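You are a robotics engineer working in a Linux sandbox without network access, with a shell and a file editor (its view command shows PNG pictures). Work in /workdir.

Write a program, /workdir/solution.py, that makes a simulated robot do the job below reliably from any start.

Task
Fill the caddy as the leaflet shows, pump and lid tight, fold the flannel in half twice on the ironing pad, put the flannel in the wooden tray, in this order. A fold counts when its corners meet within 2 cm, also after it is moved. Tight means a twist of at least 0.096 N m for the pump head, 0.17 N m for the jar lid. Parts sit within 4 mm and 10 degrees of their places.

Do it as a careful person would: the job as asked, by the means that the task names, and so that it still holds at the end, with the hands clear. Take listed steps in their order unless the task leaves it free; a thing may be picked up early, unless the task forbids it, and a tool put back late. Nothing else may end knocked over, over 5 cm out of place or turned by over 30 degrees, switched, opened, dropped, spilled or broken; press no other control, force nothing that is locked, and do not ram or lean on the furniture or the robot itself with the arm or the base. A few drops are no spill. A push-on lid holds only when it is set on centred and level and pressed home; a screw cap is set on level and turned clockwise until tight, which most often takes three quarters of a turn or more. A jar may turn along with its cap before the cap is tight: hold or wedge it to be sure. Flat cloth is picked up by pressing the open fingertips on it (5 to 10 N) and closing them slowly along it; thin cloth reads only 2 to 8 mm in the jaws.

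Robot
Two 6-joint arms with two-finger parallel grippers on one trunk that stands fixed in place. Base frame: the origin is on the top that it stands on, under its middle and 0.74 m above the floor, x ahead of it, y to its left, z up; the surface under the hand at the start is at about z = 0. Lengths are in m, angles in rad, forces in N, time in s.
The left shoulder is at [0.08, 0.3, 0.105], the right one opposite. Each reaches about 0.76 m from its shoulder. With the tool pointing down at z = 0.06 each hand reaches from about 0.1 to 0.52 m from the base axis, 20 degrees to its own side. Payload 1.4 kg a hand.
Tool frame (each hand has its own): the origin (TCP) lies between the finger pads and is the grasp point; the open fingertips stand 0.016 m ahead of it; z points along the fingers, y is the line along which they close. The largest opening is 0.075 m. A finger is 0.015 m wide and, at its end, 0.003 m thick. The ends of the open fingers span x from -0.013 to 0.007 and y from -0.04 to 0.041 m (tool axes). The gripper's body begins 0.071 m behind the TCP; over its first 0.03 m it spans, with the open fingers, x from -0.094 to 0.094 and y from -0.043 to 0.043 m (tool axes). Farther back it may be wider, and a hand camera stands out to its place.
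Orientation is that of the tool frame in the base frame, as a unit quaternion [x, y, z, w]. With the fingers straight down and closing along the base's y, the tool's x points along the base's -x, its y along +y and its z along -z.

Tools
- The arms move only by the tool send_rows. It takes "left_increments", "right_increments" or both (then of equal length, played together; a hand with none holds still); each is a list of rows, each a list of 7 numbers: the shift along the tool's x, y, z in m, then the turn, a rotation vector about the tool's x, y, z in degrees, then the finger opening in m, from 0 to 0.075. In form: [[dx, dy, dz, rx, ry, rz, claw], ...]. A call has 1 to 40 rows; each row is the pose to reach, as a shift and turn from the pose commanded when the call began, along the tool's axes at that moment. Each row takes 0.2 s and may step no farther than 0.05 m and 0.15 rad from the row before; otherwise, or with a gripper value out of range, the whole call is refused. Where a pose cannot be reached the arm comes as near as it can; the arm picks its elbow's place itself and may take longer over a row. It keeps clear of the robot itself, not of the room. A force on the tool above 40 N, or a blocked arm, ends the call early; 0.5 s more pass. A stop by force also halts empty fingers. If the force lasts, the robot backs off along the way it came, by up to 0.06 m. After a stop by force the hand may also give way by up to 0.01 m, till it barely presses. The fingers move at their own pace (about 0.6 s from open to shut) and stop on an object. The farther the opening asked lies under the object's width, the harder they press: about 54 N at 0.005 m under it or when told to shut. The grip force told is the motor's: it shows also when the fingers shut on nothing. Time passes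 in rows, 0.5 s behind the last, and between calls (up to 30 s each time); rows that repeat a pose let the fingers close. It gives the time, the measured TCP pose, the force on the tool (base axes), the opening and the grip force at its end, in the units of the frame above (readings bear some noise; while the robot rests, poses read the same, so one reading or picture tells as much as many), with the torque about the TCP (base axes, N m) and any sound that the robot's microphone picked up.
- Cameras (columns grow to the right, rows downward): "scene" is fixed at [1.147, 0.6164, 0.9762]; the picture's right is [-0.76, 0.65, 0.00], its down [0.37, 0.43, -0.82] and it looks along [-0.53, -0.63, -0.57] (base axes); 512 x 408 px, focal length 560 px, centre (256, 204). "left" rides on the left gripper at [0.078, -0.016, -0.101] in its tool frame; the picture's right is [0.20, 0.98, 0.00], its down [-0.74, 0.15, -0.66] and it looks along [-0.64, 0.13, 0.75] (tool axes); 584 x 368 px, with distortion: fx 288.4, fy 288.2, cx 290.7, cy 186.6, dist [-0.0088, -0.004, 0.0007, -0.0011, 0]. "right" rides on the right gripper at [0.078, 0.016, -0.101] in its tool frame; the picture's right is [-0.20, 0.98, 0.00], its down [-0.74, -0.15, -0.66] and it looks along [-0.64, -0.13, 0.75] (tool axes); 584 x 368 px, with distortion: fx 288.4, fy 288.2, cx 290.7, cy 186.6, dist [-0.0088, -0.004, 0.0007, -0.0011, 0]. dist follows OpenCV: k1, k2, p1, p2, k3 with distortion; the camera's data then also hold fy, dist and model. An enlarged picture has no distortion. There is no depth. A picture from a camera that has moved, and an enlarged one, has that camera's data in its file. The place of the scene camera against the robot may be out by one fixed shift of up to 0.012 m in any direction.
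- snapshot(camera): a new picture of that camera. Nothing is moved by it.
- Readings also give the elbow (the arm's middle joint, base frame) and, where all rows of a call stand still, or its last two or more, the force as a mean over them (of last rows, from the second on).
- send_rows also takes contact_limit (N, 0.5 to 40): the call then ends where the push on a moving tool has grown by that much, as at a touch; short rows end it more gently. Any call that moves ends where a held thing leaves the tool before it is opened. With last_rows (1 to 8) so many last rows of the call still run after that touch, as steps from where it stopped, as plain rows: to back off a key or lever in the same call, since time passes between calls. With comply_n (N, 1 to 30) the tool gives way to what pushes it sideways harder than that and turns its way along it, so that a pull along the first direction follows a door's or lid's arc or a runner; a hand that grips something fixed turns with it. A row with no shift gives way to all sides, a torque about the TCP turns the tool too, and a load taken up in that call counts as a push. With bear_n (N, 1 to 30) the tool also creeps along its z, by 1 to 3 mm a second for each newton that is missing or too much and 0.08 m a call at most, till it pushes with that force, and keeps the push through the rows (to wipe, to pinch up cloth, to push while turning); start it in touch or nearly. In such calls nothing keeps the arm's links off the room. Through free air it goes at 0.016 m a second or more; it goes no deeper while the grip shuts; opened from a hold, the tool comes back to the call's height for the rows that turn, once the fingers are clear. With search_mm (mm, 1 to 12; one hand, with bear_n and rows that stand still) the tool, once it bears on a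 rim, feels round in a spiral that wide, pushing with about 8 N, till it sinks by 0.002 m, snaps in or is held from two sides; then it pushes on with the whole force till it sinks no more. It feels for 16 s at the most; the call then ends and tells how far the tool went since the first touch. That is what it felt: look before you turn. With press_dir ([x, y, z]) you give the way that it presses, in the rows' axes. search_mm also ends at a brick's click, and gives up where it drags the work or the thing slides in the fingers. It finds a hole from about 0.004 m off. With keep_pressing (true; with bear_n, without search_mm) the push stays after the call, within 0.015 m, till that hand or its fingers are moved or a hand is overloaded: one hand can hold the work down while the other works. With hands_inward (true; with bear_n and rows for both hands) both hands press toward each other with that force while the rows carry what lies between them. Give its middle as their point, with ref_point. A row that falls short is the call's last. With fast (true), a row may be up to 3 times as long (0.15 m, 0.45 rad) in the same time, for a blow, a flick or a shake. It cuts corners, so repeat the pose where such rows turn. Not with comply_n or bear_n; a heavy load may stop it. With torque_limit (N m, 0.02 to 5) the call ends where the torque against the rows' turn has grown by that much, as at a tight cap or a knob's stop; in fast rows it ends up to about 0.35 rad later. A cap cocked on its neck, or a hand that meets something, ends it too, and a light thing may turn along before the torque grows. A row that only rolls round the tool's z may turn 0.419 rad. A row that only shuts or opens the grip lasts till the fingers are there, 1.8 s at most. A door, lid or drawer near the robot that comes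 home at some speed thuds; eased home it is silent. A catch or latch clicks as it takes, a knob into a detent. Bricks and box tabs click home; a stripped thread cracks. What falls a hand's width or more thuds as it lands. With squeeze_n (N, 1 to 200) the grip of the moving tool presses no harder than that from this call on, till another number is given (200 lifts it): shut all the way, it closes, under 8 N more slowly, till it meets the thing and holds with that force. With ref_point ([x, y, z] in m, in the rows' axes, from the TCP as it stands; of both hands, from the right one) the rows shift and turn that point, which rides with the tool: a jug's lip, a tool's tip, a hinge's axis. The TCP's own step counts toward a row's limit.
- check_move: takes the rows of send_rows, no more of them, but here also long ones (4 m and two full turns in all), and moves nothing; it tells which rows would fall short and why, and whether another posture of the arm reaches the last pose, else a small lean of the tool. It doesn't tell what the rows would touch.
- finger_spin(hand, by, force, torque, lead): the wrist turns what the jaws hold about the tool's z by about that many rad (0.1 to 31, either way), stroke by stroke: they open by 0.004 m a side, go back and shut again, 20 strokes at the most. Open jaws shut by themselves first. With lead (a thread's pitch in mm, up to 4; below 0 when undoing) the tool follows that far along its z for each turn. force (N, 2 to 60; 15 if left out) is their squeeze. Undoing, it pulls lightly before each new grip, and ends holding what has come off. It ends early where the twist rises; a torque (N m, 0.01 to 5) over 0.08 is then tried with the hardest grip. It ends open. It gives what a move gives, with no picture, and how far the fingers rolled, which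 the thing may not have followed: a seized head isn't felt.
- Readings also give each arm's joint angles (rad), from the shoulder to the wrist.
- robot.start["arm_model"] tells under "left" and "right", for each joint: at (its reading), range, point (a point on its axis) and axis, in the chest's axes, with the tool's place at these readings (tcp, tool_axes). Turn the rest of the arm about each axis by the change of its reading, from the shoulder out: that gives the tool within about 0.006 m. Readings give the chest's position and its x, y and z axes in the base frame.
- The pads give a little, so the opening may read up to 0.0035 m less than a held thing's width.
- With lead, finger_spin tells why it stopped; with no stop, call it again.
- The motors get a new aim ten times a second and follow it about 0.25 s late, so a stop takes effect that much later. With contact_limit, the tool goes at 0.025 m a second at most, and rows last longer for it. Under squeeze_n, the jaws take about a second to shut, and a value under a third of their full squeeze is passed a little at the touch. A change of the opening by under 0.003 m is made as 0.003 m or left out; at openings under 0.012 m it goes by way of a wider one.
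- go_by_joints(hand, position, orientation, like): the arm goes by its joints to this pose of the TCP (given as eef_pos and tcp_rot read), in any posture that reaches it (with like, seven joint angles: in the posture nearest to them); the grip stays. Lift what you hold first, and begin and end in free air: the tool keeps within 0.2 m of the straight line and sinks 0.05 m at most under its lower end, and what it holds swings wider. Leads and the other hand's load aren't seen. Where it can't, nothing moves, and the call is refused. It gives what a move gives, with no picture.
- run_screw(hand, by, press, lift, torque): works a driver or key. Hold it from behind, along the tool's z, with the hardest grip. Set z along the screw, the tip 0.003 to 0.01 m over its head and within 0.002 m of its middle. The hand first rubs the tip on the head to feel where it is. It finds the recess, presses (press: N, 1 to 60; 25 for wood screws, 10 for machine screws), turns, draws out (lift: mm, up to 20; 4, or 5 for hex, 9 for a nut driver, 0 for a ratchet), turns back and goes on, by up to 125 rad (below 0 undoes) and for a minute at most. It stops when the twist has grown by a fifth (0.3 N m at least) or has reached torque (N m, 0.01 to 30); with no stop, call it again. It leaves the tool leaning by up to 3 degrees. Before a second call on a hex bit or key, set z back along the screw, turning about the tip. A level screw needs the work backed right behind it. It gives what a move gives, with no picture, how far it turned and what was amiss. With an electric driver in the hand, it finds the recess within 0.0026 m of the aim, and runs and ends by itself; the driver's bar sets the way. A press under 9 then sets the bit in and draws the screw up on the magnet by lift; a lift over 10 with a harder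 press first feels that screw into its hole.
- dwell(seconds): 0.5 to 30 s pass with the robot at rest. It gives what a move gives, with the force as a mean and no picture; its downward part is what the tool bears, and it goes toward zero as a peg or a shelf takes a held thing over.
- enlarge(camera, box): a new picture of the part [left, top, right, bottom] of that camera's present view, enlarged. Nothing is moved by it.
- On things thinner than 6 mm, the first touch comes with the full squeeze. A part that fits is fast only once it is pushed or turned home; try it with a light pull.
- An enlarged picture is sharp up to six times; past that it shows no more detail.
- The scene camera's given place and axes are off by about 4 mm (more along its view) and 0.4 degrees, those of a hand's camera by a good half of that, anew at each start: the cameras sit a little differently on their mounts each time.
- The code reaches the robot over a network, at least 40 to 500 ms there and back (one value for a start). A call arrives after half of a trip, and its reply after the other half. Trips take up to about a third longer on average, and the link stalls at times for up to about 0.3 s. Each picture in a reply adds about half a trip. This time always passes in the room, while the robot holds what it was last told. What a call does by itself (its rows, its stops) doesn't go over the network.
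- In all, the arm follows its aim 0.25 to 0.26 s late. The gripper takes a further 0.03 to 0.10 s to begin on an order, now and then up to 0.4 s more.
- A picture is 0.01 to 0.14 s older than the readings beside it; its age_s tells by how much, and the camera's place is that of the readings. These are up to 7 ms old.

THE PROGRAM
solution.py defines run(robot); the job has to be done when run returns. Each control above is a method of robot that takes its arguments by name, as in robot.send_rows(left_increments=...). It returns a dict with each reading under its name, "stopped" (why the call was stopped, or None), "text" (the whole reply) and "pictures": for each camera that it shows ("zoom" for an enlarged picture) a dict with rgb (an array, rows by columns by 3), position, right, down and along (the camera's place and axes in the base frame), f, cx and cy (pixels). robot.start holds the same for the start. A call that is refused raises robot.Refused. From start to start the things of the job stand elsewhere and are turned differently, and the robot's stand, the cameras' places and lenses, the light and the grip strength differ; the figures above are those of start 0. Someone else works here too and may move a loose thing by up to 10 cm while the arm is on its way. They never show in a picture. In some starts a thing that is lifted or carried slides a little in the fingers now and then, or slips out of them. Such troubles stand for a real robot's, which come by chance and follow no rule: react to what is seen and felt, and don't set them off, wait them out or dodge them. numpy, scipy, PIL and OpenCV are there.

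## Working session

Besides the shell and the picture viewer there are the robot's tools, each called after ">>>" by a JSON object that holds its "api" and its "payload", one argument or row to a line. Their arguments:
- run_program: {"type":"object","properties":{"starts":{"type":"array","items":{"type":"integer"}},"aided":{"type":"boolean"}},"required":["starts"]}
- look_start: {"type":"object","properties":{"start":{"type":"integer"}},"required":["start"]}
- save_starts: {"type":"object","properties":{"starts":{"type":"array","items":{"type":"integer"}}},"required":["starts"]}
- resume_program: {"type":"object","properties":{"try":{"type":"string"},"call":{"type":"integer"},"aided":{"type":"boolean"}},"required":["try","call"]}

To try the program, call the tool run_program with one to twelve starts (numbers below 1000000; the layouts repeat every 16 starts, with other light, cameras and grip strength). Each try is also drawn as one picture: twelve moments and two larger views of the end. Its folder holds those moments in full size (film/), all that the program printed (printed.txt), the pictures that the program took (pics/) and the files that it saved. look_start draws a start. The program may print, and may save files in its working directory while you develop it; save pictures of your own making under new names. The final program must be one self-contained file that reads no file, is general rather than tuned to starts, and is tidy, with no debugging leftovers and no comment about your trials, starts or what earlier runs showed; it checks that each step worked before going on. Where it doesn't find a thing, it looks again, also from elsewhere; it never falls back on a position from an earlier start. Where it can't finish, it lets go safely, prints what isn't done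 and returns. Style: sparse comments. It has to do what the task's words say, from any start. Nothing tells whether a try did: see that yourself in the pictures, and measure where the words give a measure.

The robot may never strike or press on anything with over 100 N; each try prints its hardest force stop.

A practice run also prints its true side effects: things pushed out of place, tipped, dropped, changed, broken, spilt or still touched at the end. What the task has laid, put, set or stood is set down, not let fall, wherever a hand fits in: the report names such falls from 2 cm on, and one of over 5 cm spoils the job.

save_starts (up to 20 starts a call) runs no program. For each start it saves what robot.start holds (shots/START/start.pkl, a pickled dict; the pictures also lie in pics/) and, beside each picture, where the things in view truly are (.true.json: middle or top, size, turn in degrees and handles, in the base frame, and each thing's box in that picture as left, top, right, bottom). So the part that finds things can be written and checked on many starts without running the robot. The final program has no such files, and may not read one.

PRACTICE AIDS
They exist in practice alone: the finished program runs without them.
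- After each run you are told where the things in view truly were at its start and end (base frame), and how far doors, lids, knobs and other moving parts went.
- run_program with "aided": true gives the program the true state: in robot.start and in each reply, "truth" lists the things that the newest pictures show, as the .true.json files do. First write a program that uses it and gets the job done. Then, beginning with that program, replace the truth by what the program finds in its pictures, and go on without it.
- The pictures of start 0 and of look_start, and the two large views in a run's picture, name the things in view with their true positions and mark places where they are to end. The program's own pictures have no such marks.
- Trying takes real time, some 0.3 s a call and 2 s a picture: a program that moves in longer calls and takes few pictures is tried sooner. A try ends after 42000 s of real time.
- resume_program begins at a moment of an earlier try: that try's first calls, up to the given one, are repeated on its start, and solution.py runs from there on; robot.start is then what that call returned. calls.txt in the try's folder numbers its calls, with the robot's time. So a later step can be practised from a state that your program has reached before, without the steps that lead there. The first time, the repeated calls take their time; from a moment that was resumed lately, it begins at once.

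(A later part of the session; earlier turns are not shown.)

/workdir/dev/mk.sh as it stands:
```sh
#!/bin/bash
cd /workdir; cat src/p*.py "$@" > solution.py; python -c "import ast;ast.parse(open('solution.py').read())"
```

```bash
cd /workdir; cat src/p6_eyes.py src/p9_run.py; cat dev/xj.py dev/xg.py dev/xe.py dev/shim.py dev/devutil.py
```

```text
# ---------------------------------------------------------------- looking

# In the leaflet's order; mm and N. A part sinks into its base by depth, the last stretch (rim) as a close fit.
# The fingertips hold it at grip over its foot. A cap's seat is where its thread begins.
Part = namedtuple('Part', 'base seat depth rim grip widths squeeze')
PARTS = {
    'bottle': Part('caddy', (0, WELLS[0], 6), 12, 12, 40, [50], 40),
    'pump': Part('bottle', (0, 0, 92), 53, 6, 4, [30.6], 200),
    'jar': Part('caddy', (0, WELLS[1], 6), 12, 12, 16, [50], 40),
    'lid': Part('jar', (0, 0, 37.5), 4.5, 4.5, 3.5, [52], 200),
    'holder': Part('caddy', (0, WELLS[2], 6), 12, 12, 15.5, [50], 35),
    'dish': Part('caddy', (0, 101.7, 6), 7, 7, 9.5, [55], 35),
    'rest': Part('dish', (0, 0, 10.5), 5.5, 5.5, 7.5, [45], 25),
    'tealight': Part('holder', (0, 0, 26), 7, 7, 9, [38], 12),
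    'soap': Part('rest', (0, 0, 16), 0, 0, 4, [42, 65], 15),
    'shade': Part('holder', (0, 0, 27), 14, 6, 26, [51], 20)}
LOOSE = ['bottle', 'lid', 'dish', 'rest', 'holder', 'tealight', 'jar', 'soap', 'block', 'shade']
SURE = 0.55


def seat_of(name):
    """The part's place in its base's frame."""
    return shift(np.array(PARTS[name].seat) * MM) @ turn(Z, 90 * DEG * (name == 'dish'))


class Eyes:
    """Takes pictures and keeps the map up to date with them."""

    def __init__(self, robot, world):
        self.robot, self.world, self.leaflet_seen = robot, world, False
        self.whole = View(robot.start['pictures']['scene'], 'scene')
        world.set('scene', self.whole.T, spread(8, 0.4))

    def zoom(self, points):
        self.whole.T = self.world['scene']
        uv = self.whole.project(np.array(points))
        half = max((np.ptp(uv, axis=0) / self.whole.size).max(), 1 / 6) * self.whole.size / 2
        half = np.minimum(half, self.whole.size / 2)
        middle = np.clip((uv.min(0) + uv.max(0)) / 2, half, self.whole.size - half)
        reply = self.robot.enlarge(camera='scene', box=np.r_[middle - half, middle + half].tolist())
        return View(reply['pictures']['zoom'], 'scene')

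    def around(self, T, reach, height=0.06):
        return self.zoom(place_of(T) + [[x, y, z] for x in (-reach, reach) for y in (-reach, reach) for z in (0, height)])

    def scene(self):
        return View(self.robot.snapshot(camera='scene')['pictures']['scene'], 'scene')

    def bench(self):
        """The caddy and the parts in front of it."""
        middle = place_of(self.world['caddy']) * [1, 1, 0]
        points = [place_of(self.world[name]) for name in LOOSE if name in self.world.things]
        if len(points) < len(LOOSE):
            points += [middle + (0.29, y, 0) for y in (-0.15, 0.15)]
        points += [middle + (0, y, 0) for y in (-0.1, 0.1)]
        return self.zoom([p + corner for p in points for corner in ((0.05, 0.05, 0), (0.05, -0.05, 0), (-0.05, 0.05, 0.06),
                                                                    (-0.05, -0.05, 0.06))])

    def hand(self, arm):
        picture = self.robot.snapshot(camera=arm.name)['pictures'][arm.name]
        arm.read(lens_pose(picture) @ inv(arm.mount))
        return View(picture, arm.lens)

    @staticmethod
    def agreement(views, names):
        """The share of the visible edge points of these things that lie on edges, and how much of them is visible."""
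        matches = [view.match[name] for view in views for name in names if name in view.match]
        count = sum(map(len, matches))
        return sum(m.sum() for m in matches) / max(count, 1), count / sum(len(SHAPES[name].points) for name in names)

    def fit(self, views):
        """Fits the map to the views; where a hand's camera isn't where it was expected, finds it first."""
        world, state = self.world, self.world.state()
        world.fit(views)
        for arm in world.arms.values():
            for view in views:
                fixed = [name for name in world.things if name not in (arm.held, 'leaflet')]
                if view.camera == arm.lens and self.agreement([view], fixed)[0] < 0.55:
                    first, merit = world.state(), self.agreement([view], fixed)[0]
                    world.restore(state)
                    world.loosen(arm.name + ' play', spread(2, 0.7))
                    world.fit(views, world.align(view))
                    if self.agreement([view], fixed)[0] < merit + 0.05:
                        world.restore(state)
                        world.fit(views)

    def look(self, views):
        """Updates the map; returns the loose things that are no longer where they were."""
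        world, moved = self.world, []
        for name in world.things:
            world.loosen(name, spread(0.7, 1) if world.parent[name] in world.arms else spread((0.1, 0.1, 0), (0, 0, 0.05)))
        before = world.state()
        self.fit(views)
        for name in world.things:
            was, parent, (share, seen) = world.value[name], world.parent[name], self.agreement(views, [name])
            if name == 'leaflet' or parent in SHAPES or not (seen > 0.12 and share < 0.9 if parent else self.missed(views, name)):
                continue
            guesses = self.slides(name, views) if parent else self.shifts(name, views)
            for T in guesses:
                world.restore(before)
                world.set(name, T, spread(1.5, 2) if parent else spread((3, 3, 0.03), (0.02, 0.02, 4)), parent)
                trial = world.state()
                self.fit(views)
                now, shown = self.agreement(views, [name])
                if now * min(1.3 * shown / seen, 1) > max(share + 0.08, 0.5):
                    before, share = trial, now
            if guesses:
                world.restore(before)
                self.fit(views)
                if not parent and norm(between(was, world.value[name]) * np.repeat((1, 0.02), 3)) > 4 * MM:
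                    moved.append(name)
        return moved

    def missed(self, views, name):
        """Whether the views ought to show the thing and don't."""
        limits = [(0.45, 0.15) if view.camera == 'scene' else (0.3, 0.35) for view in views]
        return self.agreement(views, [name])[0] < 0.45 and any(
            share < most and seen > least for (share, seen), (most, least) in zip((self.agreement([view], [name]) for view in views), limits))

    def shifts(self, name, views):
        """Where a thing that was moved on the table may be now."""
        world, swing = self.world, 0.5 if name == 'flannel' else np.pi
        return [world.search_table(name, views, world[name], reach, swing)[0] for reach in (0.02, 0.12)]

    def slides(self, name, views):
        """Other poses in the hand that the views allow, in case the part has slid between the fingers."""
        world, shape = self.world, SHAPES[name]
        draws = RANDOM.normal(size=(3000, 3)) * (np.arange(3000) > 0)[:, None]
        twists = draws[:, [0, 0, 1, 0, 2, 0]] * (9 * MM, 0, 9 * MM, 0, 4 * DEG, 0)
        poses = shift(TIP) @ small(twists) @ shift(-TIP) @ world.value[name]
        index = slice(None, None, max(1, len(shape.points) // 100))
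        merit = sum(view.edge_evidence(shape, inv(view.T) @ world[world.parent[name]] @ poses, 1, index) for view in views)
        merit -= 0.03 * (draws[:, :2] ** 2).sum(1)
        middles, least, found = carry(poses, shape.middle[None])[:, 0], merit[0] - 0.05, [0]
        while len(found) < 4:
            merit[norm(middles - middles[found[-1]], axis=1) < 3.5 * MM] = -np.inf
            if merit.max() < least:
                break
            found.append(merit.argmax())
        return list(poses[found[1:]])

    def find(self, name, views, about, reach, swing=np.pi, sure=SURE):
        T, merit = self.world.search_table(name, views, about, reach, swing)
        if merit > sure:
            self.world.set(name, T, ON_TABLE)
        return merit > sure

    def find_nozzle(self, views):
        """The pump may have lagged behind the fingers; its chrome nozzle shows as streaks along its axis."""
        self.look(views)
        poses, merit = self.world['pump'] @ turn(Z, np.arange(-10, 34, 2) * DEG), 0
        axis = carry(poses, np.arange(11, 28)[:, None] * MM * X + 35.5 * MM * Z)
        for view in views:
            side = unit(np.cross(poses[:, :3, 0], axis[:, 8] - place_of(view.T)))
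            uv = view.project(axis[:, :, None] + side[:, None, None] * np.arange(-9, 10)[:, None] * MM / 2)
            strip = cv2.remap(view.image, uv.reshape(len(poses), -1, 2).astype(np.float32), None, cv2.INTER_LINEAR)
            strip, shown = strip.reshape(*uv.shape[:-1], 3), view.shows(uv)[:, 1:-1, 1:-1, None]
            across, along = (shown * slope / (norm(slope, axis=-1, keepdims=True) + 0.1) for slope in (
                strip[:, 1:-1, 2:] - strip[:, 1:-1, :-2], (strip[:, 2:, 1:-1] - strip[:, :-2, 1:-1]) / 2))
            merit += (norm(across.mean(1), axis=-1) - 0.7 * norm(along, axis=-1).mean(1)).mean(1)
        self.world.put('pump', poses[merit.argmax()], spread(0.5, (0.3, 0.3, 1)), 'bottle')

    def find_caddy(self):
        world = self.world
        for reach in (0.25, 0.25, 0.4, 0.4, 0.6, 0.6):
            T = world.search_table('caddy', [self.whole], shift([0.25, -0.55, 0]), reach)[0]
            close = self.around(T, 0.16, 0.02)
            guesses = T @ turn(Z, np.pi * (np.arange(200) % 2)) @ small(RANDOM.normal(size=(200, 6)) * [3, 3, 0, 0, 0, 10] * MM)
            T, merit = world.search('caddy', [close], guesses, (4 * MM, 4 * MM, 0, 0, 0, 0.02))
            if merit > 0.4:
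                world.set('caddy', T, ON_TABLE)
                world.fit([self.whole, close])
                return
            self.whole = self.scene()
        raise Trouble('the caddy is not in sight')

    def find_furniture(self, *views):
        world, anywhere = self.world, shift([0.25, -0.1, 0])
        if 'flannel' not in world.things:
            self.find('flannel', views[:1], anywhere, 0.5, 0.5)
        if 'pad' not in world.things and 'flannel' in world.things:
            self.find('pad', views[:1], world['flannel'], 0.04, 0.2, 0.3)
        if 'tray' not in world.things:
            self.find('tray', views[:1], anywhere, 0.5)
        if not self.leaflet_seen:
            behind = world['caddy'] @ shift(-0.17 * X)
            self.leaflet_seen = self.find('leaflet', views, behind @ shift(-0.03 * X), 0.16, 0.4, SURE * len(views) ** 0.5)
            if not self.leaflet_seen:
                world.set('leaflet', behind, ON_TABLE)

    def find_parts(self, views):
        world = self.world
        for name in LOOSE:
            if name not in world.things:
                self.find(name, views, shift(0.1 * X) @ world['caddy'], 0.35, sure=SURE * len(views) ** 0.5)
        if 'block' in world.things and 'pump' not in world.things:
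            ahead = wrap(yaw_of(world['block']), np.pi / 2) - yaw_of(world['block'])
            world.set('pump', shift(54 * MM * Z) @ turn(Z, ahead), spread(0.7, (0.3, 0.3, 3)), 'block')

    def forget_doubtful(self, views):
        for name in LOOSE:
            if name in self.world.things and any(share < 0.42 and seen > 0.2 for share, seen in (
                    self.agreement([view], [name]) for view in views)):
                self.world.forget(name)

def run(robot):
    world = Map()
    eyes = Eyes(robot, world)
    right, left = Arm(robot, 'right', world), Arm(robot, 'left', world)
    caddy = Caddy(world, eyes, right)
    caddy.survey()
    for name in PARTS:
        if name not in ('pump', 'lid'):
            caddy.install(name)
    Flannel(world, eyes, right, left).finish()

def experiment(robot):
    world=Map();eyes=Eyes(robot,world);R,L=Arm(robot,'right',world),Arm(robot,'left',world);V=variant()
    C=Caddy(world,eyes,R);C.survey();log('@ V',V,eyes.leaflet_seen)
    feel=Caddy.feel
    def trials(self,part,tool,height,point):
        name=R.held
        if name not in TEST or not part.rim: return feel(self,part,tool,height,point)
        for k in range(18):
            a=RANDOM.uniform(0,6.28);o=(1.5,2.2,3)[k//6]*np.array([np.cos(a),np.sin(a),0]);v=(k+V)%6
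            def tl(h,aside=0*Z): return tool(h,aside+o)
            if k: R.glide(tool(part.rim+(11 if name=='pump' else 15)),5*MM,trust=0);R.steps([tl(part.rim+7)],0.3);R.steps([tl(part.rim+3)],.6);C.look(shift(point))
            else: R.steps([tl(part.rim+3)],.3)
            c0=np.array(STATE['truth']['bamboo caddy']['centre']);t=STATE['t'];STATE['stirs']=0;point=place_of(C.seat(name))+part.rim*MM*Z
            ins=lambda: height()<part.rim-min(.55*part.rim,3.5)
            if v<4: ok=feel(self,part,tl,height,point,*[(1,.8),(1,1.3),(.4,1.3),(2,1.)][v])
            elif v==4:
                R.send([[0]*6+[0]]*3,bear_n=2,search_mm=5,press_dir=(R.reading[:3,:3].T@-Z).tolist());ok=ins()
            else:
                for j in range(30):
                    s=min(.6*j**.5,3.2)*np.array([np.cos(2.4*j),np.sin(2.4*j),0]);STATE['stirs']=j
                    _bear(R,tl(part.rim+np.array([4,3,0,0]),s),point,np.array([0,0,.6,1.2]))
                    if ins(): break
                ok=ins()
            log('@ TR',name,'v%d'%v,'o%.1f'%norm(o),'ok' if ok else 'FAIL','n%d'%STATE['stirs'],'%.0fs'%(STATE['t']-t),'h%.1f'%height(),'drag%.0f'%(norm(np.array(STATE['truth']['bamboo caddy']['centre'])-c0)*1000),'tilt',TT()[part.base]['tilt'])
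        R.glide(tool(part.rim+11),5*MM,trust=0);R.steps([tool(part.rim+3)],.3)
        return feel(self,part,tool,height,point)
    Caddy.feel=trials;Caddy.screw=lambda s,n,a,g:s.release(g,upright(world[n]),PARTS[n].base)
    TEST=('pump','shade','dish','rest')
    for n in (('bottle','pump'),('holder','tealight','shade'),('bottle','jar','holder','dish'),('dish','rest'))[V%4]:
        if V%4==3 and n=='dish':
            TEST=('rest',)
            for m in ('bottle','jar','holder'): C.install(m)
        C.install(n)
    log('@ DONE')

def TT(): return {NAMES.get(n,'pump' if n=='pump head' else n):t for n,t in STATE['truth'].items()}
def dyaw(a,b): return TT()[a]['yaw']-TT()[b]['yaw'] if a in TT() else 0
def caddy_at(): return I(STATE['truth']['bamboo caddy']['centre'][:2])+'%.0f'%STATE['truth']['bamboo caddy']['yaw'] if STATE['truth'] else ''
_lower=Caddy.lower
def lower(self,part,target):
    name=self.arm.held;STATE['stirs']=0
    t=STATE['t'];ok=_lower(self,part,target);T=inv(target())@self.world[name]
    log('@ LOW',name[:4],'s%d'%STATE['stirs'],'ok' if ok else 'FAIL',I(T[:3,3]),'t%.0f'%(tilt_of(T)/DEG),caddy_at());return ok
Caddy.lower=lower
_bear=Arm.bear
def bear(self,path,point,forces,tremor=0):
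    STATE['stirs']=STATE.get('stirs',0)+(len(forces)==14 and tremor>0);r=_bear(self,path,point,forces,tremor)
    if self.held and tremor: log('   bear z %.1f'%(self.world[self.held][2,3]*1000),((place_of(self.world[self.held])-point)*1000).round(1))
    return r
Arm.bear=bear
_steps=Arm.steps
def steps(self,goals,trust=.9):
    for g in goals:
        _steps(self,[g],trust);trust=.9;log('   step miss',((self.tip-tips(g))*1000).round(1))
    STATE['goal']=g
Arm.steps=steps
_jaws=Arm.jaws
def jaws(self,claw,squeeze=None):
    a=self.tip;_jaws(self,claw,squeeze)
    if squeeze and 'goal' in STATE: log('@ GR',((a-tips(STATE['goal']))*1000).round(1),'%.1f'%((self.tip-tips(STATE['goal']))[2]*1000))
Arm.jaws=jaws
_twist=Caddy.twist
def twist(self,a,push):
    name=self.arm.held;d=dyaw(name,PARTS[name].base);r=_twist(self,a,push)
    log('@ TW',name,'%.0f N%.0f'%(a/DEG,push),r,'before %.0f'%(d%360),caddy_at());return r
Caddy.twist=twist
_ti=Trouble.__init__
def ti(s,m): log('@ !!',m);_ti(s,m)
Trouble.__init__=ti
def report():
    T=TT()
    if not T: return
    c=T['caddy'];C=shift(np.array(c['centre'])*[1,1,0])@turn(Z,np.radians(c['yaw']-90));out=[]
    for n,p in PARTS.items():
        root=n
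        while PARTS[root].base!='caddy': root=PARTS[root].base
        if n in T: out.append('%s%s'%(n[:3],I(np.r_[(carry(inv(C),np.array([T[n]['centre']]))[0]-np.array(PARTS[root].seat)*MM)[:2],T[n]['foot_top_z'][1]])))
    log('@ END',*out,'nozzle %.0f'%(T['pump']['yaw']-c['yaw']),caddy_at())
def experiment(robot):
    world=Map();eyes=Eyes(robot,world);R,L=Arm(robot,'right',world),Arm(robot,'left',world);V=variant()
    C=Caddy(world,eyes,R);C.survey();log('@ V',V)
    try:
        for n in PARTS: C.install(n)
    finally: C.look();report()
    log('@ DONE')
SHOTS=[]
def I(x): return str((np.array(x)*1000).round().astype(int).tolist()).replace(' ','')
def variant():
    C=np.array([[324,-249],[297,-300],[319,-263],[293,-262],[310,-254],[309,-246],[305,-259],[294,-261],[331,-259],[312,-304],[322,-287],[331,-239],[309,-305],[327,-246],[329,-242],[299,-311]])
    return int(norm(C-np.array(STATE['truth']['flannel']['centre'][:2])*1000,axis=1).argmin())
def keep(rgb,tag):
    im=cv2.resize(rgb[:,:,::-1],(358,286),interpolation=cv2.INTER_AREA);cv2.putText(im,tag,(3,14),0,0.5,(0,0,255),1);SHOTS.append(im)
    cv2.imwrite('shots.jpg',sheet(SHOTS,4))
def tcorners(): return np.array(STATE['truth']['flannel']['own_corners']) if 'flannel' in STATE['truth'] else np.zeros((4,3))
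def cshot(F,tag,view=None):
    view=view or F.eyes.around(F.world['pad'],.17,.1);keep(view.rgb,tag);c=tcorners();B=np.array(F.axes);log('#',tag,I(c))
    pickle.dump(dict(state=state_of(F.eyes),picture=view.picture,corners=c,tag=tag),open('shot%03d.pkl'%STATE['calls'],'wb'))
    if tag=='first_fold': log('@ F1',I([B@(c[3]-c[0]),B@(c[2]-c[1])]))
    if tag in('second_fold','to_tray'): log('@',tag[:3].upper(),I([B@(c[i]-c.mean(0))*[1,-1] for i in(2,1,0,3)]),'**%.0f**'%(1000*norm(c[:,None,:2]-c[:,:2],axis=-1).max()))
_outline=Flannel.outline
def outline(self,*names):
    _z=self.eyes.zoom;got=[];self.eyes.zoom=lambda p:got.append(_z(p)) or got[0]
    try: return _outline(self,*names)
    finally:
        del self.eyes.zoom
        if len(names)==1: cshot(self,STATE.pop('stage','held'),got[0]);ckpt(self.eyes)
Flannel.outline=outline
def staged(n):
    f=getattr(Flannel,n)
    def g(self,*a):
        log('>',n,*[I(x) for x in a[1:]]);f(self,*a);STATE['stage']=n
    setattr(Flannel,n,g)
for n in('first_fold','second_fold','to_tray'): staged(n)
_pinch=Flannel.pinch
def pinch(self,arm,T,*a):
    _pinch(self,arm,T,*a);log('@ nip',arm.name[0],I(np.array(self.axes)@(arm.tip-tips(T))),'w%.1f'%(arm.width*1000))
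Flannel.pinch=pinch
_corner=Outline.corner
def corner(self,guess,inward,*a):
    r=_corner(self,guess,inward,*a);log('corner',I(r),'from guess',I(np.array(inward)@(r-guess)));return r
Outline.corner=corner
_letgo=Flannel.let_go
def let_go(self,arms,*a):
    if STATE.get('more'): cshot(self,'laid')
    _letgo(arms,*a)
Flannel.let_go=let_go

# ======== dev shim
import os, sys, time, pickle, traceback
LOG=open('log.txt','w');STATE=dict(calls=0,truth={},t=0,pic=0)
def log(*a):
    print('[%d %.0f]'%(STATE['calls'],STATE['t']),*a,file=LOG,flush=True)
class Spy:
    def __init__(s,robot): s.r=robot;s.start=robot.start;s.Refused=robot.Refused;s.note(robot.start)
    def note(s,r):
        if r.get('truth'):
            for t in r['truth']: STATE['truth'][t['name']]=t
        STATE['t']=r.get('time',STATE['t'])
    def __getattr__(s,n):
        f=getattr(s.r,n)
        def g(**k):
            r=f(**k);STATE['calls']+=1;s.note(r)
            for c,p in (r.get('pictures') or {}).items(): p['file']=os.path.abspath('pics/%03d_%s.png'%(STATE['calls'],c));p['call']=STATE['calls']
            if n not in('snapshot','enlarge'):
                hs=[h for h in('left','right') if h+'_increments' in k] or [k.get('hand','right')]
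                rows=k.get(hs[0]+'_increments',[])
                extra=[l for l in r['text'].split('\n') if not l.startswith(('left_','right_','time','chest','right joints allow','left joints allow'))]
                log('  ',n,len(rows),{a:(np.round(b,2).tolist() if isinstance(b,list) else b) for a,b in k.items() if 'incr' not in a},
                    *['%s p%s F%s M%s w%.1f g%.0f'%(h[0],(np.array(r[h+'_eef_pos'])*1000).round(1),np.array(r[h+'_wrist_force']),np.array(r[h+'_torque']),r[h+'_gripper_width']*1000,r[h+'_gripper_force']) for h in hs],r['stopped'] or '',' | '.join(extra)[:400])
            return r
        return g
def errors(w):
    out=[]
    for t in STATE['truth'].values():
        n=NAMES.get(t['name'],'pump' if t['name']=='pump head' else None)
        if n in w.things and n not in('leaflet','pad','tray'):
            h={'pump':0}.get(n,t['size'][2]/2);c=carry(w[n],h*Z[None])[0];e=(c-t['centre'])*1000
            if n=='pump': e[2]=(w[n][2,3]+0.040-t['foot_top_z'][1])*1000;e[:2]=0
            if norm(e)>2.5: out.append('%s%s'%(n,e.round(0).astype(int)))
    return ' '.join(out)
_vinit=View.__init__
def vinit(s,p,c): _vinit(s,p,c);s.picture=p
View.__init__=vinit
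def ckpt(eyes,tag=''):
    pickle.dump(dict(state_of(eyes),whole=eyes.whole.picture,S=STATE),open('ckpt%d.pkl'%STATE['calls'],'wb'));log('CKPT',STATE['calls'],tag)
def resume(robot,path):
    d=pickle.load(open(path,'rb'));STATE.update(d['S'])
    return rebuild(d,robot,d['whole'])
def tr(*names):
    return ' '.join('%s%s y%.0f t%.0f'%(n.split()[-1],(np.array(t['centre'])*1000).round().astype(int),t['yaw'],t['tilt']) for n,t in STATE['truth'].items() if any(k in n for k in names))
_look=Eyes.look
def look(self,views):
    pickle.dump(dict(state=state_of(self),truth=STATE['truth'],views=[(v.camera,{k:x for k,x in v.picture.items() if k!='rgb'}) for v in views]),open('look%03d.pkl'%(STATE['pic']+1),'wb'))
    t0=time.process_time();m=_look(self,views);w=self.world
    held=[a.held for a in w.arms.values() if a.held]
    STATE['pic']+=1
    log('look#%d'%STATE['pic'],'cpu %.1f'%(time.process_time()-t0),'MOVED %s'%list(m) if m else '',' || '.join(' '.join('%s%.0f'%(n[:3],10*a.mean()) for n,a in v.match.items()) for v in views),'ERR',errors(w))
    cv2.imwrite('look%03d.jpg'%STATE['pic'],sheet([draw(w,v,1.3) for v in views[:2]],2),[cv2.IMWRITE_JPEG_QUALITY,85])
    return m
Eyes.look=look
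def traced(cls,*names):
    for n in names:
        def mk(n,f):
            def g(self,*a,**k):
                t0=time.process_time();log('>',n,*[x for x in a if isinstance(x,(str,float,int))]);r=f(self,*a,**k)
                show=lambda x:('Grip(m%.1f pitch%.0f yaw%.0f side%d way%s)'%(x.merit*1000,x.pitch/DEG,np.degrees(np.arctan2(-x.tool[0,1],x.tool[1,1])),x.side,x.way.round(1)) if isinstance(x,Grip) else ' '.join(map(show,x)) if isinstance(x,tuple) else str(place_of(x)) if isinstance(x,np.ndarray) and x.shape==(4,4) else str(x))
                log('<',n,show(r),'cpu %.1f'%(time.process_time()-t0))
                if n in('survey','install','bring'): ckpt(self.eyes,n)
                return r
            return g
        if hasattr(cls,n): setattr(cls,n,mk(n,getattr(cls,n)))
traced(Caddy,'survey','plan','grasp','sweep','bring','release','install')

_run=run
def run(robot):
    try: globals().get('experiment',_run)(Spy(robot))
    except Exception:
        log(traceback.format_exc());print(traceback.format_exc()[-600:])
import pickle,time,glob
np.set_printoptions(precision=4,suppress=True,linewidth=200)
NAMES={'dispenser bottle':'bottle','hand cream jar':'jar','tealight holder':'holder','red tealight':'tealight','amber glass shade':'shade','soap dish':'dish','slatted soap rest':'rest','honey soap':'soap','jar lid':'lid','bamboo caddy':'caddy','pump block':'block','ironing pad':'pad','wooden tray':'tray','caddy leaflet':'leaflet'}
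def truth_poses(things):
    P={}
    for t in things:
        n=NAMES.get(t['name'])
        if n:
            c=t.get('centre',t.get('top'));P[n]=shift([c[0],c[1],0])@turn(Z,np.radians(t['yaw']-(90 if n in('caddy','leaflet') else 0)))
        if n=='block': P['pump']=shift([c[0],c[1],0.054])@turn(Z,np.radians(t['yaw']-90))
    return P
def draw(w,view,sc=1.5,mask=True):
    im=cv2.resize(view.rgb[:,:,::-1],None,fx=sc,fy=sc,interpolation=cv2.INTER_CUBIC)
    im=(255*(im/255.)**0.8).astype(np.uint8)
    if mask:
        cs=cv2.findContours(view.mask.astype(np.uint8),cv2.RETR_LIST,cv2.CHAIN_APPROX_NONE)[0]
        cv2.drawContours(im,[((c+0.5)*sc).astype(np.int32) for c in cs],-1,(255,255,0),1)
    if not hasattr(view,'seen'): view.seen=w.in_sight(view)
    for name,shape,index,T,J in w.models(view):
        uv=view.project(carry(T,shape.outline(place_of(inv(T)@view.T),index)))
        m=getattr(view,'match',{}).get(name);m=np.ones(len(uv)) if m is None or len(m)!=len(uv) else m
        for u,k in zip(uv,m): cv2.circle(im,tuple((((u+0.5)*sc-0.5)*8).round().astype(int)),7,(0,255,0) if k>0.5 else (255,0,255),-1,cv2.LINE_AA,3)
    return im
def sheet(ims,cols):
    h=max(i.shape[0] for i in ims);w=max(i.shape[1] for i in ims);rows=-(-len(ims)//cols)
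    S=np.zeros((rows*h,cols*w,3),np.uint8)
    for k,i in enumerate(ims): S[k//cols*h:k//cols*h+i.shape[0],k%cols*w:k%cols*w+i.shape[1]]=i
    return S
class Fake:
    def __init__(s,start): s.start=start

def state_of(eyes):
    w=eyes.world
    return dict(world={k:v for k,v in vars(w).items() if k!='arms'},eyes={k:v for k,v in vars(eyes).items() if k not in('robot','world','whole')},
        arms={n:{k:({a:b for a,b in v.items() if a!='pictures'} if k=='reply' else v) for k,v in vars(a).items() if k not in('robot','world','body_skin')} for n,a in w.arms.items()})
def rebuild(d,robot=None,whole=None):
    w=Map();vars(w).update(d['world'])
    e=Eyes.__new__(Eyes);vars(e).update(d['eyes'],robot=robot,world=w,whole=whole and View(whole,'scene'))
    for n,v in d['arms'].items():
        a=Arm.__new__(Arm);vars(a).update(v,robot=robot,world=w,body_skin=np.vstack([skin(p,14) for p in hand_pieces(1 if n=='right' else -1)]));w.arms[n]=a
    return w,e,w.arms['right'],w.arms['left']
def load_look(folder,k):
    d=pickle.load(open('%s/look%03d.pkl'%(folder,k),'rb'));w,e,R,L=rebuild(d['state'])
    vs=[]
    for c,p in d['views']:
        calls=[int(l.split()[0]) for l in open(folder+'/calls.txt') if l.split()[-1] in('enlarge','snapshot')]
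        files=sorted([f for f in glob.glob(folder+'/pics/*.png') if '/000_' not in f],key=lambda f:int(f.split('/')[-1].split('_')[0]))
        fs=[files[calls.index(p['call'])-len(calls)]] if 'call' in p else [folder+'/pics/000_%s.png'%c.split()[0]]
        p['rgb']=cv2.imread(fs[0])[:,:,::-1];vs.append(View(p,c))
    return w,e,R,L,vs,d['truth']
```

```bash
cd /workdir; cat src/p2_shapes.py; cat dev/sim2.py; cat /tmp/u.py
```

```text
# ---------------------------------------------------------------- shapes (mm)
# An edge point is a place, a tangent and the radius by which the edge is rounded.

def line(a, b, radius=0, step=2.5):
    a, b = np.array(a, float), np.array(b, float)
    n = int(np.clip(norm(b - a) / step, 3, 50))
    t = (np.arange(n)[:, None] + 0.5) / n
    return np.c_[a + (b - a) * t, np.tile(unit(b - a), (n, 1)), np.full(n, radius)]


def loop(corners, radius=0):
    return np.vstack([line(corners[i - 1], corners[i], radius) for i in range(len(corners))])


def rect(x, y0, y1, z, radius=0):
    return loop([(-x, y0, z), (x, y0, z), (x, y1, z), (-x, y1, z)], radius)


def square(half, z, cut, radius=0):
    sides = [line((half, cut - half, z), (half, half - cut, z), radius, 6)]
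    for _ in range(3):
        sides.append(sides[-1][:, [1, 0, 2, 4, 3, 5, 6]] * [-1, 1, 1, -1, 1, 1, 1])
    return np.vstack(sides)


def ring(r, z, y=0, radius=0):
    a = np.linspace(0, 2 * np.pi, max(16, int(r * 2.5)), endpoint=False)
    c, s, one = np.cos(a), np.sin(a), np.ones_like(a)
    return np.c_[r * c, y + r * s, z * one, -s, c, 0 * one, radius * one]


def wall(r, z0, z1):
    return line((0, 0, z0), (0, 0, z1), r)


def posts(x, y, z0, z1, radius=0):
    return np.vstack([line((a, b, z0), (a, b, z1), radius) for a in (-x, x) for b in (-y, y)])


def cylinder(r, z0, z1, y=0, radius=0):
    def distance(P):
        a = np.hypot(P[..., 0], P[..., 1] - y) - r + radius
        b = abs(P[..., 2] - (z0 + z1) / 2) - (z1 - z0) / 2 + radius
        return np.hypot(np.maximum(a, 0), np.maximum(b, 0)) + np.minimum(np.maximum(a, b), 0) - radius
    return distance


def box(x, y0, y1, z0, z1, radius=0, ahead=0):
    middle = np.array([ahead, (y0 + y1) / 2, (z0 + z1) / 2])
    half = np.array([x, (y1 - y0) / 2, (z1 - z0) / 2]) - radius

    def distance(P):
        q = abs(P - middle) - half
        return norm(np.maximum(q, 0), axis=-1) + np.minimum(q.max(-1), 0) - radius
    return distance


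def convex(corners):
    faces = ConvexHull(corners).equations
    return lambda P: (P @ faces[:, :3].T + faces[:, 3]).max(-1)


# The flannel's corners, counter-clockwise from far right, and how far out its wavy sides lie between them.
CORNERS = np.array([(148.5, -143.5, 0), (144, 138, 0), (-140, 138.5, 0), (-135.5, -143.5, 0)])
STATIONS = np.arange(-120, 121, 30)
HEMS = 139.4 + np.array([(5.7, 0.2, -2.3, -1.5, -0.6, -1.5, -2.1, 0.3, 2.9), (-2, -2.9, -1, 2, 3.9, 3.7, 1.6, -0.9, -1.6),
                         (-0.1, -1.6, -0.2, 3.6, 6.3, 4.7, 0.7, -1.9, -3.1), (2.4, -1.1, -2.6, -1.5, 0.3, 1.2, 0.6, 0.1, 1.6)])


def selvedge(z):
    sides = [[CORNERS[k], *carry(turn(Z, k * np.pi / 2), np.c_[hem, STATIONS, 0 * hem])] for k, hem in enumerate(HEMS)]
    return loop(np.vstack(sides) + z * Z)[::2]


def flat_cloth(P):
    x, y, z = np.moveaxis(P, -1, 0)
    sides = [out - np.interp(along, STATIONS, hem) for out, along, hem in zip((x, y, -x, -y), (y, -x, -y, x), HEMS)]
    return np.max(sides + [abs(z - 25.3) - 2], 0)


class Shape:
    """A thing's solid, its edges, its colour and the turn after which it looks the same."""

    def __init__(self, edges, solids=(), holes=(), colour=(0, 0, 0), patches=None, period=0, rough=0.2):
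        self.solids, self.holes, self.period, self.rough = solids, holes, period * DEG, rough * MM
        edges = np.vstack(edges)
        edges = np.vstack([edges, edges[edges[:, 6] > 0] * [1, 1, 1, 1, 1, 1, -1]])
        self.points, self.tangents, self.radii = edges[:, :3] * MM, edges[:, 3:6], edges[:, 6] * MM
        self.middle = (self.points.min(0) + self.points.max(0)) / 2
        self.size = (norm(self.points - self.middle, axis=1) + abs(self.radii)).max() + 2 * MM
        self.colour = np.log(np.array(colour) + 40.0)
        patches = self.middle + 0.6 * (self.points - self.middle) if patches is None else patches[:, :3] * MM
        self.patches = patches[np.linspace(0, len(patches) - 1, 18).astype(int)]
        self.facings = {}

    @cached_property
    def skin(self):
        eyes = 9 * np.vstack([turn(Z, np.arange(6) * np.pi / 6)[:, 0, :3] + 0.01 * Z, Z + 0.01 * X])
        P = self.outline(eyes).reshape(-1, 3) / MM
        P = P[np.unique(np.round(P / 4), axis=0, return_index=True)[1]]
        P = skin(P[ConvexHull(P, qhull_options='QJ').vertices], 10)
        return P[np.unique(np.round(P / (6 * MM)), axis=0, return_index=True)[1]]

    def distance(self, P, hollow=True):
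        d = np.min([solid(P / MM) for solid in self.solids], 0)
        for hole in self.holes if hollow else ():
            d = np.maximum(d, -hole(P / MM))
        return d * MM

    def outline(self, eye, index=slice(None)):
        """The edge points as seen from eye: rounded edges show where the sight line grazes them."""
        P, T, r = self.points[index], self.tangents[index], self.radii[index, None]
        sight = eye[..., None, :] - P
        sight = sight - T * (sight * T).sum(-1, keepdims=True)
        k = np.minimum(abs(r) / np.maximum(norm(sight, axis=-1, keepdims=True), 1e-6), 1)
        sight = unit(sight)
        return P + r * np.sqrt(1 - k * k) * np.cross(T, sight) + abs(r) * k * sight

    def hides(self, P, eye):
        hidden = np.zeros(len(P), bool)
        if not self.solids:
            return hidden
        sight = unit(eye - P)
        along = ((self.middle - P) * sight).sum(1)
        chord = self.size ** 2 - ((self.middle - P) ** 2).sum(1) + along ** 2
        live = np.flatnonzero((chord > 0) & (along > -self.size))
        t = np.maximum(along[live] - np.sqrt(chord[live]), 0.5 * MM)
        end = along[live] + np.sqrt(chord[live])
        while len(live):
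            d = self.distance(P[live] + sight[live] * t[:, None]) + 0.3 * MM
            hidden[live[d < 0]] = True
            t = t + np.maximum(d, 0.8 * MM)
            on = (d >= 0) & (t < end)
            live, t, end = live[on], t[on], end[on]
        return hidden

    def facing(self, eyes):
        """For each eye, roughly which edge points the thing itself doesn't hide."""
        sight = unit(eyes - self.middle)
        bins = np.round(np.c_[np.arctan2(sight[:, 1], sight[:, 0]), np.arcsin(sight[:, 2])] / 0.3).astype(int)
        keys, which = np.unique(bins @ [1, 100], return_index=True, return_inverse=True)[1:]
        for a, e in bins[keys].tolist():
            if (a, e) not in self.facings:
                eye = self.middle + (turn(Z, 0.3 * a) @ turn(Y, -0.3 * e))[:3, 0]
                self.facings[a, e] = ~self.hides(self.outline(eye), eye)
        return np.array([self.facings[a, e] for a, e in bins[keys].tolist()])[which]


WELLS = (-102, -36, 30)
SLATS = np.linspace(-34.5, 26.5, 6)
BOARD = [(94, -210, 2), (94, 210, 2), (-64, 210, 265), (-64, -210, 265)]
SHAPES = {
    'caddy': Shape(
        [rect(48, -138, 66, 18), rect(48, -138, 138, 0.3), line((-48, 66, 13), (-48, 138, 13)),
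         line((48, 66, 13), (48, 138, 13)), line((-48, 138, 13), (48, 138, 13)), rect(40.5, 73, 130.5, 13),
         rect(40.5, 73, 130.5, 6)] + [ring(26.1, z, y) for y in WELLS for z in (18, 6)],
        [box(48, -138, 66, 0, 18), box(48, 0, 138, 0, 13)],
        [cylinder(26.1, 6, 30, y) for y in WELLS] + [box(40.5, 73, 130.5, 6, 30)],
        (207, 171, 106), rect(37, -130, 125, 14), 360),
    'bottle': Shape(
        [wall(25, 3, 69), ring(23, 2, radius=2), ring(9, 69, radius=16), wall(11.5, 86, 97),
         ring(11.5, 86), ring(11.5, 98), ring(8, 98)],
        [cylinder(25, 0, 50, radius=2), cylinder(25, 20, 85, radius=16), cylinder(11.5, 60, 98)],
        [cylinder(8, 10, 110)], (66, 110, 84)),
    'jar': Shape(
        [wall(25, 3, 31), ring(23, 2, radius=2), ring(25, 32), wall(23.3, 33, 41), ring(23.3, 42), ring(20.5, 42)],
        [cylinder(25, 0, 32, radius=1), cylinder(23.3, 10, 42)], [cylinder(20.5, 40, 50)], (230, 225, 210)),
    'lid': Shape(
        [wall(26, 1, 13), ring(26, 0), ring(24.5, 12.5, radius=1.5), ring(25.2, 14)],
        [cylinder(26, 0, 14, radius=1)], [cylinder(23.6, -5, 11)], (58, 56, 55)),
    'holder': Shape(
        [wall(25, 3, 26), ring(23, 2, radius=2), ring(25, 27), ring(22.3, 33), ring(20, 33), ring(20, 26)],
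        [cylinder(25, 0, 27, radius=1), cylinder(22.3, 10, 33)], [cylinder(20, 26, 50)], (178, 104, 74)),
    'tealight': Shape(
        [wall(19, 1, 15), ring(19, 0), ring(18.5, 15.2)], [cylinder(19, 0, 15.2)], [], (205, 79, 70), ring(11, 15)),
    'shade': Shape(
        [wall(25.5, 1, 54), ring(25.5, 0), ring(25.5, 55), ring(23.3, 55)],
        [cylinder(25.5, 0, 55)], [cylinder(23.3, -5, 60)], (145, 117, 78), np.vstack([ring(23, 12), ring(23, 40)])),
    'dish': Shape(
        [rect(27.5, -39.5, 39.5, 16), rect(27.5, -39.5, 39.5, 0), posts(27.5, 39.5, 1, 15),
         rect(23.5, -35.5, 35.5, 16), rect(23.5, -35.5, 35.5, 10.5)],
        [box(27.5, -39.5, 39.5, 0, 16)], [box(23.5, -35.5, 35.5, 10.5, 30)], (100, 98, 96), period=180),
    'rest': Shape(
        [rect(22.5, y, y + 8, 16) for y in SLATS] + [posts(22.5, 34.5, 1, 15)]
        + [line((x, -34.5, 0), (x, 34.5, 0)) for x in (-22.5, 22.5)],
        [box(22.5, -34.5, 34.5, 0, 11)] + [box(22.5, y, y + 8, 5, 16) for y in SLATS], [], (105, 68, 48), period=180),
    'soap': Shape(
        [rect(15, -26.5, 26.5, 6, 6), rect(15, -26.5, 26.5, 15, 6), posts(15, 26.5, 6, 15, 6)],
        [box(21, -32.5, 32.5, 0, 21, 6)], [], (248, 235, 160), period=180),
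    'block': Shape(
        [rect(26, -26, 26, 54), rect(26, -26, 26, 0), posts(26, 26, 1, 53)],
        [box(26, -26, 26, 0, 54)], [cylinder(4.5, 5, 60)], (140, 103, 61), rect(17, -17, 17, 25), 90),
    'pump': Shape(
        [wall(15.3, 1, 15), ring(15.3, 0), ring(14.6, 17), wall(3.8, 18, 30), wall(9, 30, 39), ring(9, 40),
         ring(9, 30), wall(2.5, -47, -1), line((10, 0, 35.5), (28, 0, 35.5), 3.2, 1)],
        [cylinder(15.3, 0, 17), cylinder(3.8, 0, 35), cylinder(2.5, -47, 0), cylinder(9, 30, 40),
         box(14.3, -3.2, 3.2, 32.3, 38.7, 2.9, 14.3)], [cylinder(12, -1, 12)], (115, 108, 102), wall(1, 3, 38), 360),
    'pad': Shape(
        [square(164, 0, 10), square(164.5, 6, 10), square(163.3, 20, 10)],
        [box(164.4, -164.4, 164.4, 0, 6), box(163.3, -163.3, 163.3, 0, 20), box(160, -160, 160, 0, 22)], [],
        (211, 201, 185), square(154, 22, 0), 90, 0.8),
    'flannel': Shape([selvedge(23.5), selvedge(27.3)], [flat_cloth], [], (163, 120, 178), square(125, 27, 0), 360, 0.8),
    'tray': Shape(
        [square(106.5, 0.3, 14), square(107.3, 26, 14), square(102, 26, 14)],
        [box(107, -107, 107, 0, 26)], [box(102, -102, 102, 5, 50)], (151, 102, 58), square(80, 8, 0), 90, 0.8),
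    'leaflet': Shape(
        [loop(BOARD)], [convex(BOARD + [(-96, -210, 0), (-96, 210, 0)])], [], (223, 215, 204),
        loop([(90, -202, 9), (90, 202, 9), (-60, 202, 258), (-60, -202, 258)]), 360, 3),
}

# The hand, in its tool frame; a finger is given from its inner face outward.
FINGER_EDGES = Shape([line((4.4, 0.3, 16.2), (5.15, 2.7, 16), step=0.6),
                      line((5.15, 2.7, 16), (5.35, 7.5, -11.5)), line((5.35, 7.5, -11.5), (5.5, 23.6, -50.2)),
                      line((-6.2, 0.1, 15.2), (-24.75, 0.45, -5.5)), line((-24.75, 0.45, -5.5), (-50, 2.4, -33.3))])
FINGER = [
    [(5, 0, 16), (5, 3, 16), (-7, 0, 16), (-7, 3, 16), (6, 0, -11), (6, 7.5, -11), (-30, 0, -11), (-30, 7, -11)],
    [(6, 0, -11), (6, 7.5, -11), (-30, 0, -11), (-30, 7, -11), (6, 0, -50), (6, 24, -50), (-68, 2, -51),
     (-68, 22, -51)],
    [(x, y, z) for x, inner in ((7, 0), (-70, 2), (-94, 8)) for y in (inner, 25) for z in (-53, -80)]]
PALM = [(x, y, z) for x in (7, -94) for y in (-43, 43) for z in (-70, -101)]


def drum(a, b, r):
    a, b = np.array(a, float), np.array(b, float)
    u = unit(np.cross(b - a, X if abs(unit(b - a)[0]) < 0.9 else Y))
    angles = np.arange(8)[:, None] * np.pi / 4
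    rim = 1.04 * r * (np.cos(angles) * u + np.sin(angles) * np.cross(unit(b - a), u))
    return np.vstack([a + rim, b + rim])


def hand_pieces(side):
    lens = [(x, 16 * side + y, z) for x, z in ((68, -111), (86, -92), (104, -111), (86, -131)) for y in (-15, 15)]
    return [PALM, lens, drum((-44, 0, -90), (-44, 0, -200), 32), drum((-20, 8 * side, -120), (80, 16 * side, -120), 13)]


# The links, each with the joint whose frame it rides on.
LINKS = [(0, drum((0, 0, -105), (0, 0, 40), 50)), (1, drum((0, 0, 0), (0, 0, 290), 42)),
         (2, drum((30, 0, -10), (-80, 0, 20), 45)), (2, drum((-58, 0, 15), (3, 0, 285), 40)),
         (3, drum((0, 0, 0), (-70, 0, 74), 35)), (3, drum((-100, 0, 74), (0, 0, 74), 33))]


def skin(corners, step):
    """Points spread over the surface of a convex piece."""
    corners = np.array(corners, float)
    points = []
    for face in corners[ConvexHull(corners).simplices]:
        n = int(np.ceil(2 * norm(face - np.roll(face, 1, 0), axis=1).max() / step))
        points += [np.array([i, j, n - i - j]) @ face / n for i in range(n + 1) for j in range(n + 1 - i)]
    points = np.array(points)
    first = np.unique(np.round(points / step), axis=0, return_index=True)[1]
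    return np.vstack([corners, points[first]]) * MM


"kinematic dry run of the caddy"
exec(open('/workdir/dev/sim.py').read().split("class NoOutline")[0])
V=len(sys.argv)>2
class Dry2:
    def __init__(s,w): s.w=w;s.n=0;s.low=(1,1)
    def send_rows(s,**k):
        r=dict(stopped=None,text='',right_torque=[0,0,0],right_wrist_force=[0,0,0]);a=s.w.arms['right']
        rows=np.array(k['right_increments'],float);json.dumps(k);P=small(rows[:,:6]*([1]*3+[DEG]*3));D=between(np.vstack([np.eye(4)[None],P[:-1]]),P)
        assert len(rows)<=40 and norm(D[:,:3],axis=1).max()<.05 and norm(D[:,3:],axis=1).max()<.15,(len(rows),norm(D[:,:3],axis=1).max(),norm(D[:,3:],axis=1).max())
        Ts=s.cmd@P;T=s.cmd=Ts[-1];wd=rows[-1,6] or s.wd;s.n+=len(rows)*.2+.7
        tt=a.tool(a.solve(Ts));room=a.joints(tt)[1].min();gap=a.clearance(tt,wd,{s.where:1,PARTS[s.where].base:.004}).min()
        if V and (room<.04 or gap<.002): import traceback;k=a.joints(tt)[1].argmin();print('\n   ',[f.name for f in traceback.extract_stack()[1:-1] if f.name not in('<genexpr>','send','follow','sd','<lambda>')],'room %.2f gap %.0f'%(room,gap*1000),k,len(tt),(a.joints(tt)[0][k]/DEG).round(),(tips(tt[k])*1000).round(),'pitch %.0f'%(180-tilt_of(tt[k])/DEG),end='')
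        s.low=np.minimum(s.low,(room,gap))
        r.update({'right_gripper_width':wd,'right_tcp_rot':Rotation.from_matrix(T[:3,:3]).as_quat(),'right_eef_pos':T[:3,3]})
        return r
_twist=Caddy.twist
def twist(self,a,push):
    _twist(self,a,0);print('%.0f%s'%(a/DEG,'!'*(push>8)),end=',');return 1
Caddy.twist=twist
_bear=Arm.bear
Arm.bear=lambda s,path,point,f:_bear(s,path,point,0*f)
_sd=Caddy.set_down
def sd(self,n,*a): print(' (spot)',end='');_sd(self,n,*a)
Caddy.set_down=sd
_ti=Trouble.__init__
def ti(s,m): print(' <%s>'%m,end='');_ti(s,m)
Trouble.__init__=ti
_grasp=Caddy.grasp
def grasp(self,name,grip): rb.wd=PARTS[name].widths[grip.side]*MM-MM;return _grasp(self,name,grip)
Caddy.grasp=grasp
for st in eval(sys.argv[1]+','):
    w,E,R,L=truemap(st);rb=Dry2(w);rb.cmd=R.command;R.robot=rb;t0=time.time();C=Caddy(w,E,R);C.look=lambda *a:[];C.views=lambda *a:[];E.find_nozzle=lambda v:0
    print(st,end=' ')
    for n,p in PARTS.items():
        if n not in w.things: print(n,'missing',end=' ');w.set(n,seat_of(n),ON_TABLE,p.base);continue
        rb.where=n;rb.low=(1,1)
        try: C.install(n);print(' %s %.2f/%.0f'%(n,rb.low[0],rb.low[1]*1000),end='')
        except Trouble as e: print(' TROUBLE',e,end='');break
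    print('  sim %.0f s, cpu %.0f'%(rb.n,time.time()-t0),flush=True)
exec(open('/workdir/dev/lib.py').read())
w,e,R,L,vs,truth=load_look('runs/036_start24',2);e.look(vs);w2,e2,_,_,v3,_=load_look('runs/036_start24',3);print([v.camera for v in v3])
for k in range(3):
    e.leaflet_seen=False;e.find_furniture(v3[2],vs[1]);print(e.leaflet_seen,place_of(w['leaflet']),yaw_of(w['leaflet'])/DEG,place_of(w['caddy']))
for d,ks in (('036_start6',(66,67,51)),('036_start7',(49,51)),('036_start9',(89,))):
  for k in ks:
    w,e,R,L,vs,truth=load_look('runs/'+d,k);t=truth['pump head']['yaw']-90;w.put('pump',shift(place_of(w['pump']))@turn(Z,(t-17)*DEG),spread(.5,1),'bottle');e.find_nozzle(vs);print(t,round(yaw_of(w['pump'])/DEG),end=' | ')
```

```bash
cd /workdir; sed -i 's/Arm.bear=lambda s,path,point,f:_bear(s,path,point,0\*f)/Arm.bear=lambda s,path,point,f,tremor=0:_bear(s,path,point,0*f,tremor)/' dev/sim2.py; dev/mk.sh; (timeout 500 python dev/sim2.py 0,2,6 2>&1 | tail -12) & 
grep -n 'look#[1-4] ' runs/036_start24/log.txt | cut -c1-250; wait
```

```text
3:[5 11] look#1 cpu 0.4  cad9 fla10 pad9 lea3 bot6 lid7 dis7 res9 hol6 tea7 jar8 soa9 blo9 sha7 pum7 || cad6 fla6 pad7 lea3 lid7 dis6 res6 hol5 tea3 jar4 soa5 sha4 fin10 ERR bottle[-11  -9   0] jar[-10  -8   0] holder[-10  -8  -1] tealight[-10  -9   
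4:[6 11] look#2 cpu 0.7  cad9 fla10 pad10 lea1 bot6 lid7 dis7 res9 hol6 jar8 soa9 blo9 pum7 tea7 sha5 || cad6 fla6 pad6 lea4 lid7 dis6 res5 hol5 jar3 soa5 tea3 sha4 fin10 || cad9 fla9 pad9 tra7 lea6 bot8 lid8 dis8 res8 hol9 jar9 soa7 blo8 pum8 tea8 s
13:[9 21] look#3 cpu 1.8  cad9 bot8 lid7 dis8 fin10 || cad10 fla10 pad10 lea6 bot6 lid7 dis7 res9 hol6 jar8 soa9 blo9 pum7 tea7 sha6 ERR bottle[-12 -10   0] jar[-10  -8   0] holder[-10  -8  -1] tealight[-10 -10   0] shade[-10  -9   0] dish[-10  -8   
18:[13 30] look#4 cpu 0.3  cad9 bot8 lid8 dis7 hol10 pum10 fin10 || cad10 bot7 lid6 dis8 hol8 jar7 blo10 pum6 tea10 ERR bottle[-12 -10   0] jar[-10  -8   0] holder[-10  -8  -1] tealight[-11 -10   0] shade[-10  -9   0] dish[-10  -8   0] rest[-12  -8  
0  <the bottle does not go into its place> (spot) <the bottle does not go into its place> (spot) <the bottle does not go into its place> (spot) <the bottle does not go into its place> (spot) <the bottle does not go into its place> (spot) <the bottle does not go into its place> (spot) <the bottle does not go into its place> (spot) <the bottle does not go into its place> (spot) <the bottle does not go into its place> TROUBLE the bottle does not go into its place  sim 1156 s, cpu 7
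2  <the bottle does not go into its place> (spot) <the bottle does not go into its place> (spot) <the bottle does not go into its place> (spot) <the bottle does not go into its place> (spot) <the bottle does not go into its place> (spot) <the bottle does not go into its place> (spot) <the bottle does not go into its place> (spot) <the bottle does not go into its place> (spot) <the bottle does not go into its place> TROUBLE the bottle does not go into its place  sim 1165 s, cpu 7
6  <the bottle does not go into its place> (spot) <the bottle does not go into its place> (spot) <the bottle does not go into its place> (spot) <the bottle does not go into its place> (spot) <the bottle does not go into its place> (spot) <the bottle does not go into its place> (spot) <the bottle does not go into its place> (spot) <the bottle does not go into its place> (spot) <the bottle does not go into its place> TROUBLE the bottle does not go into its place  sim 1153 s, cpu 7
```

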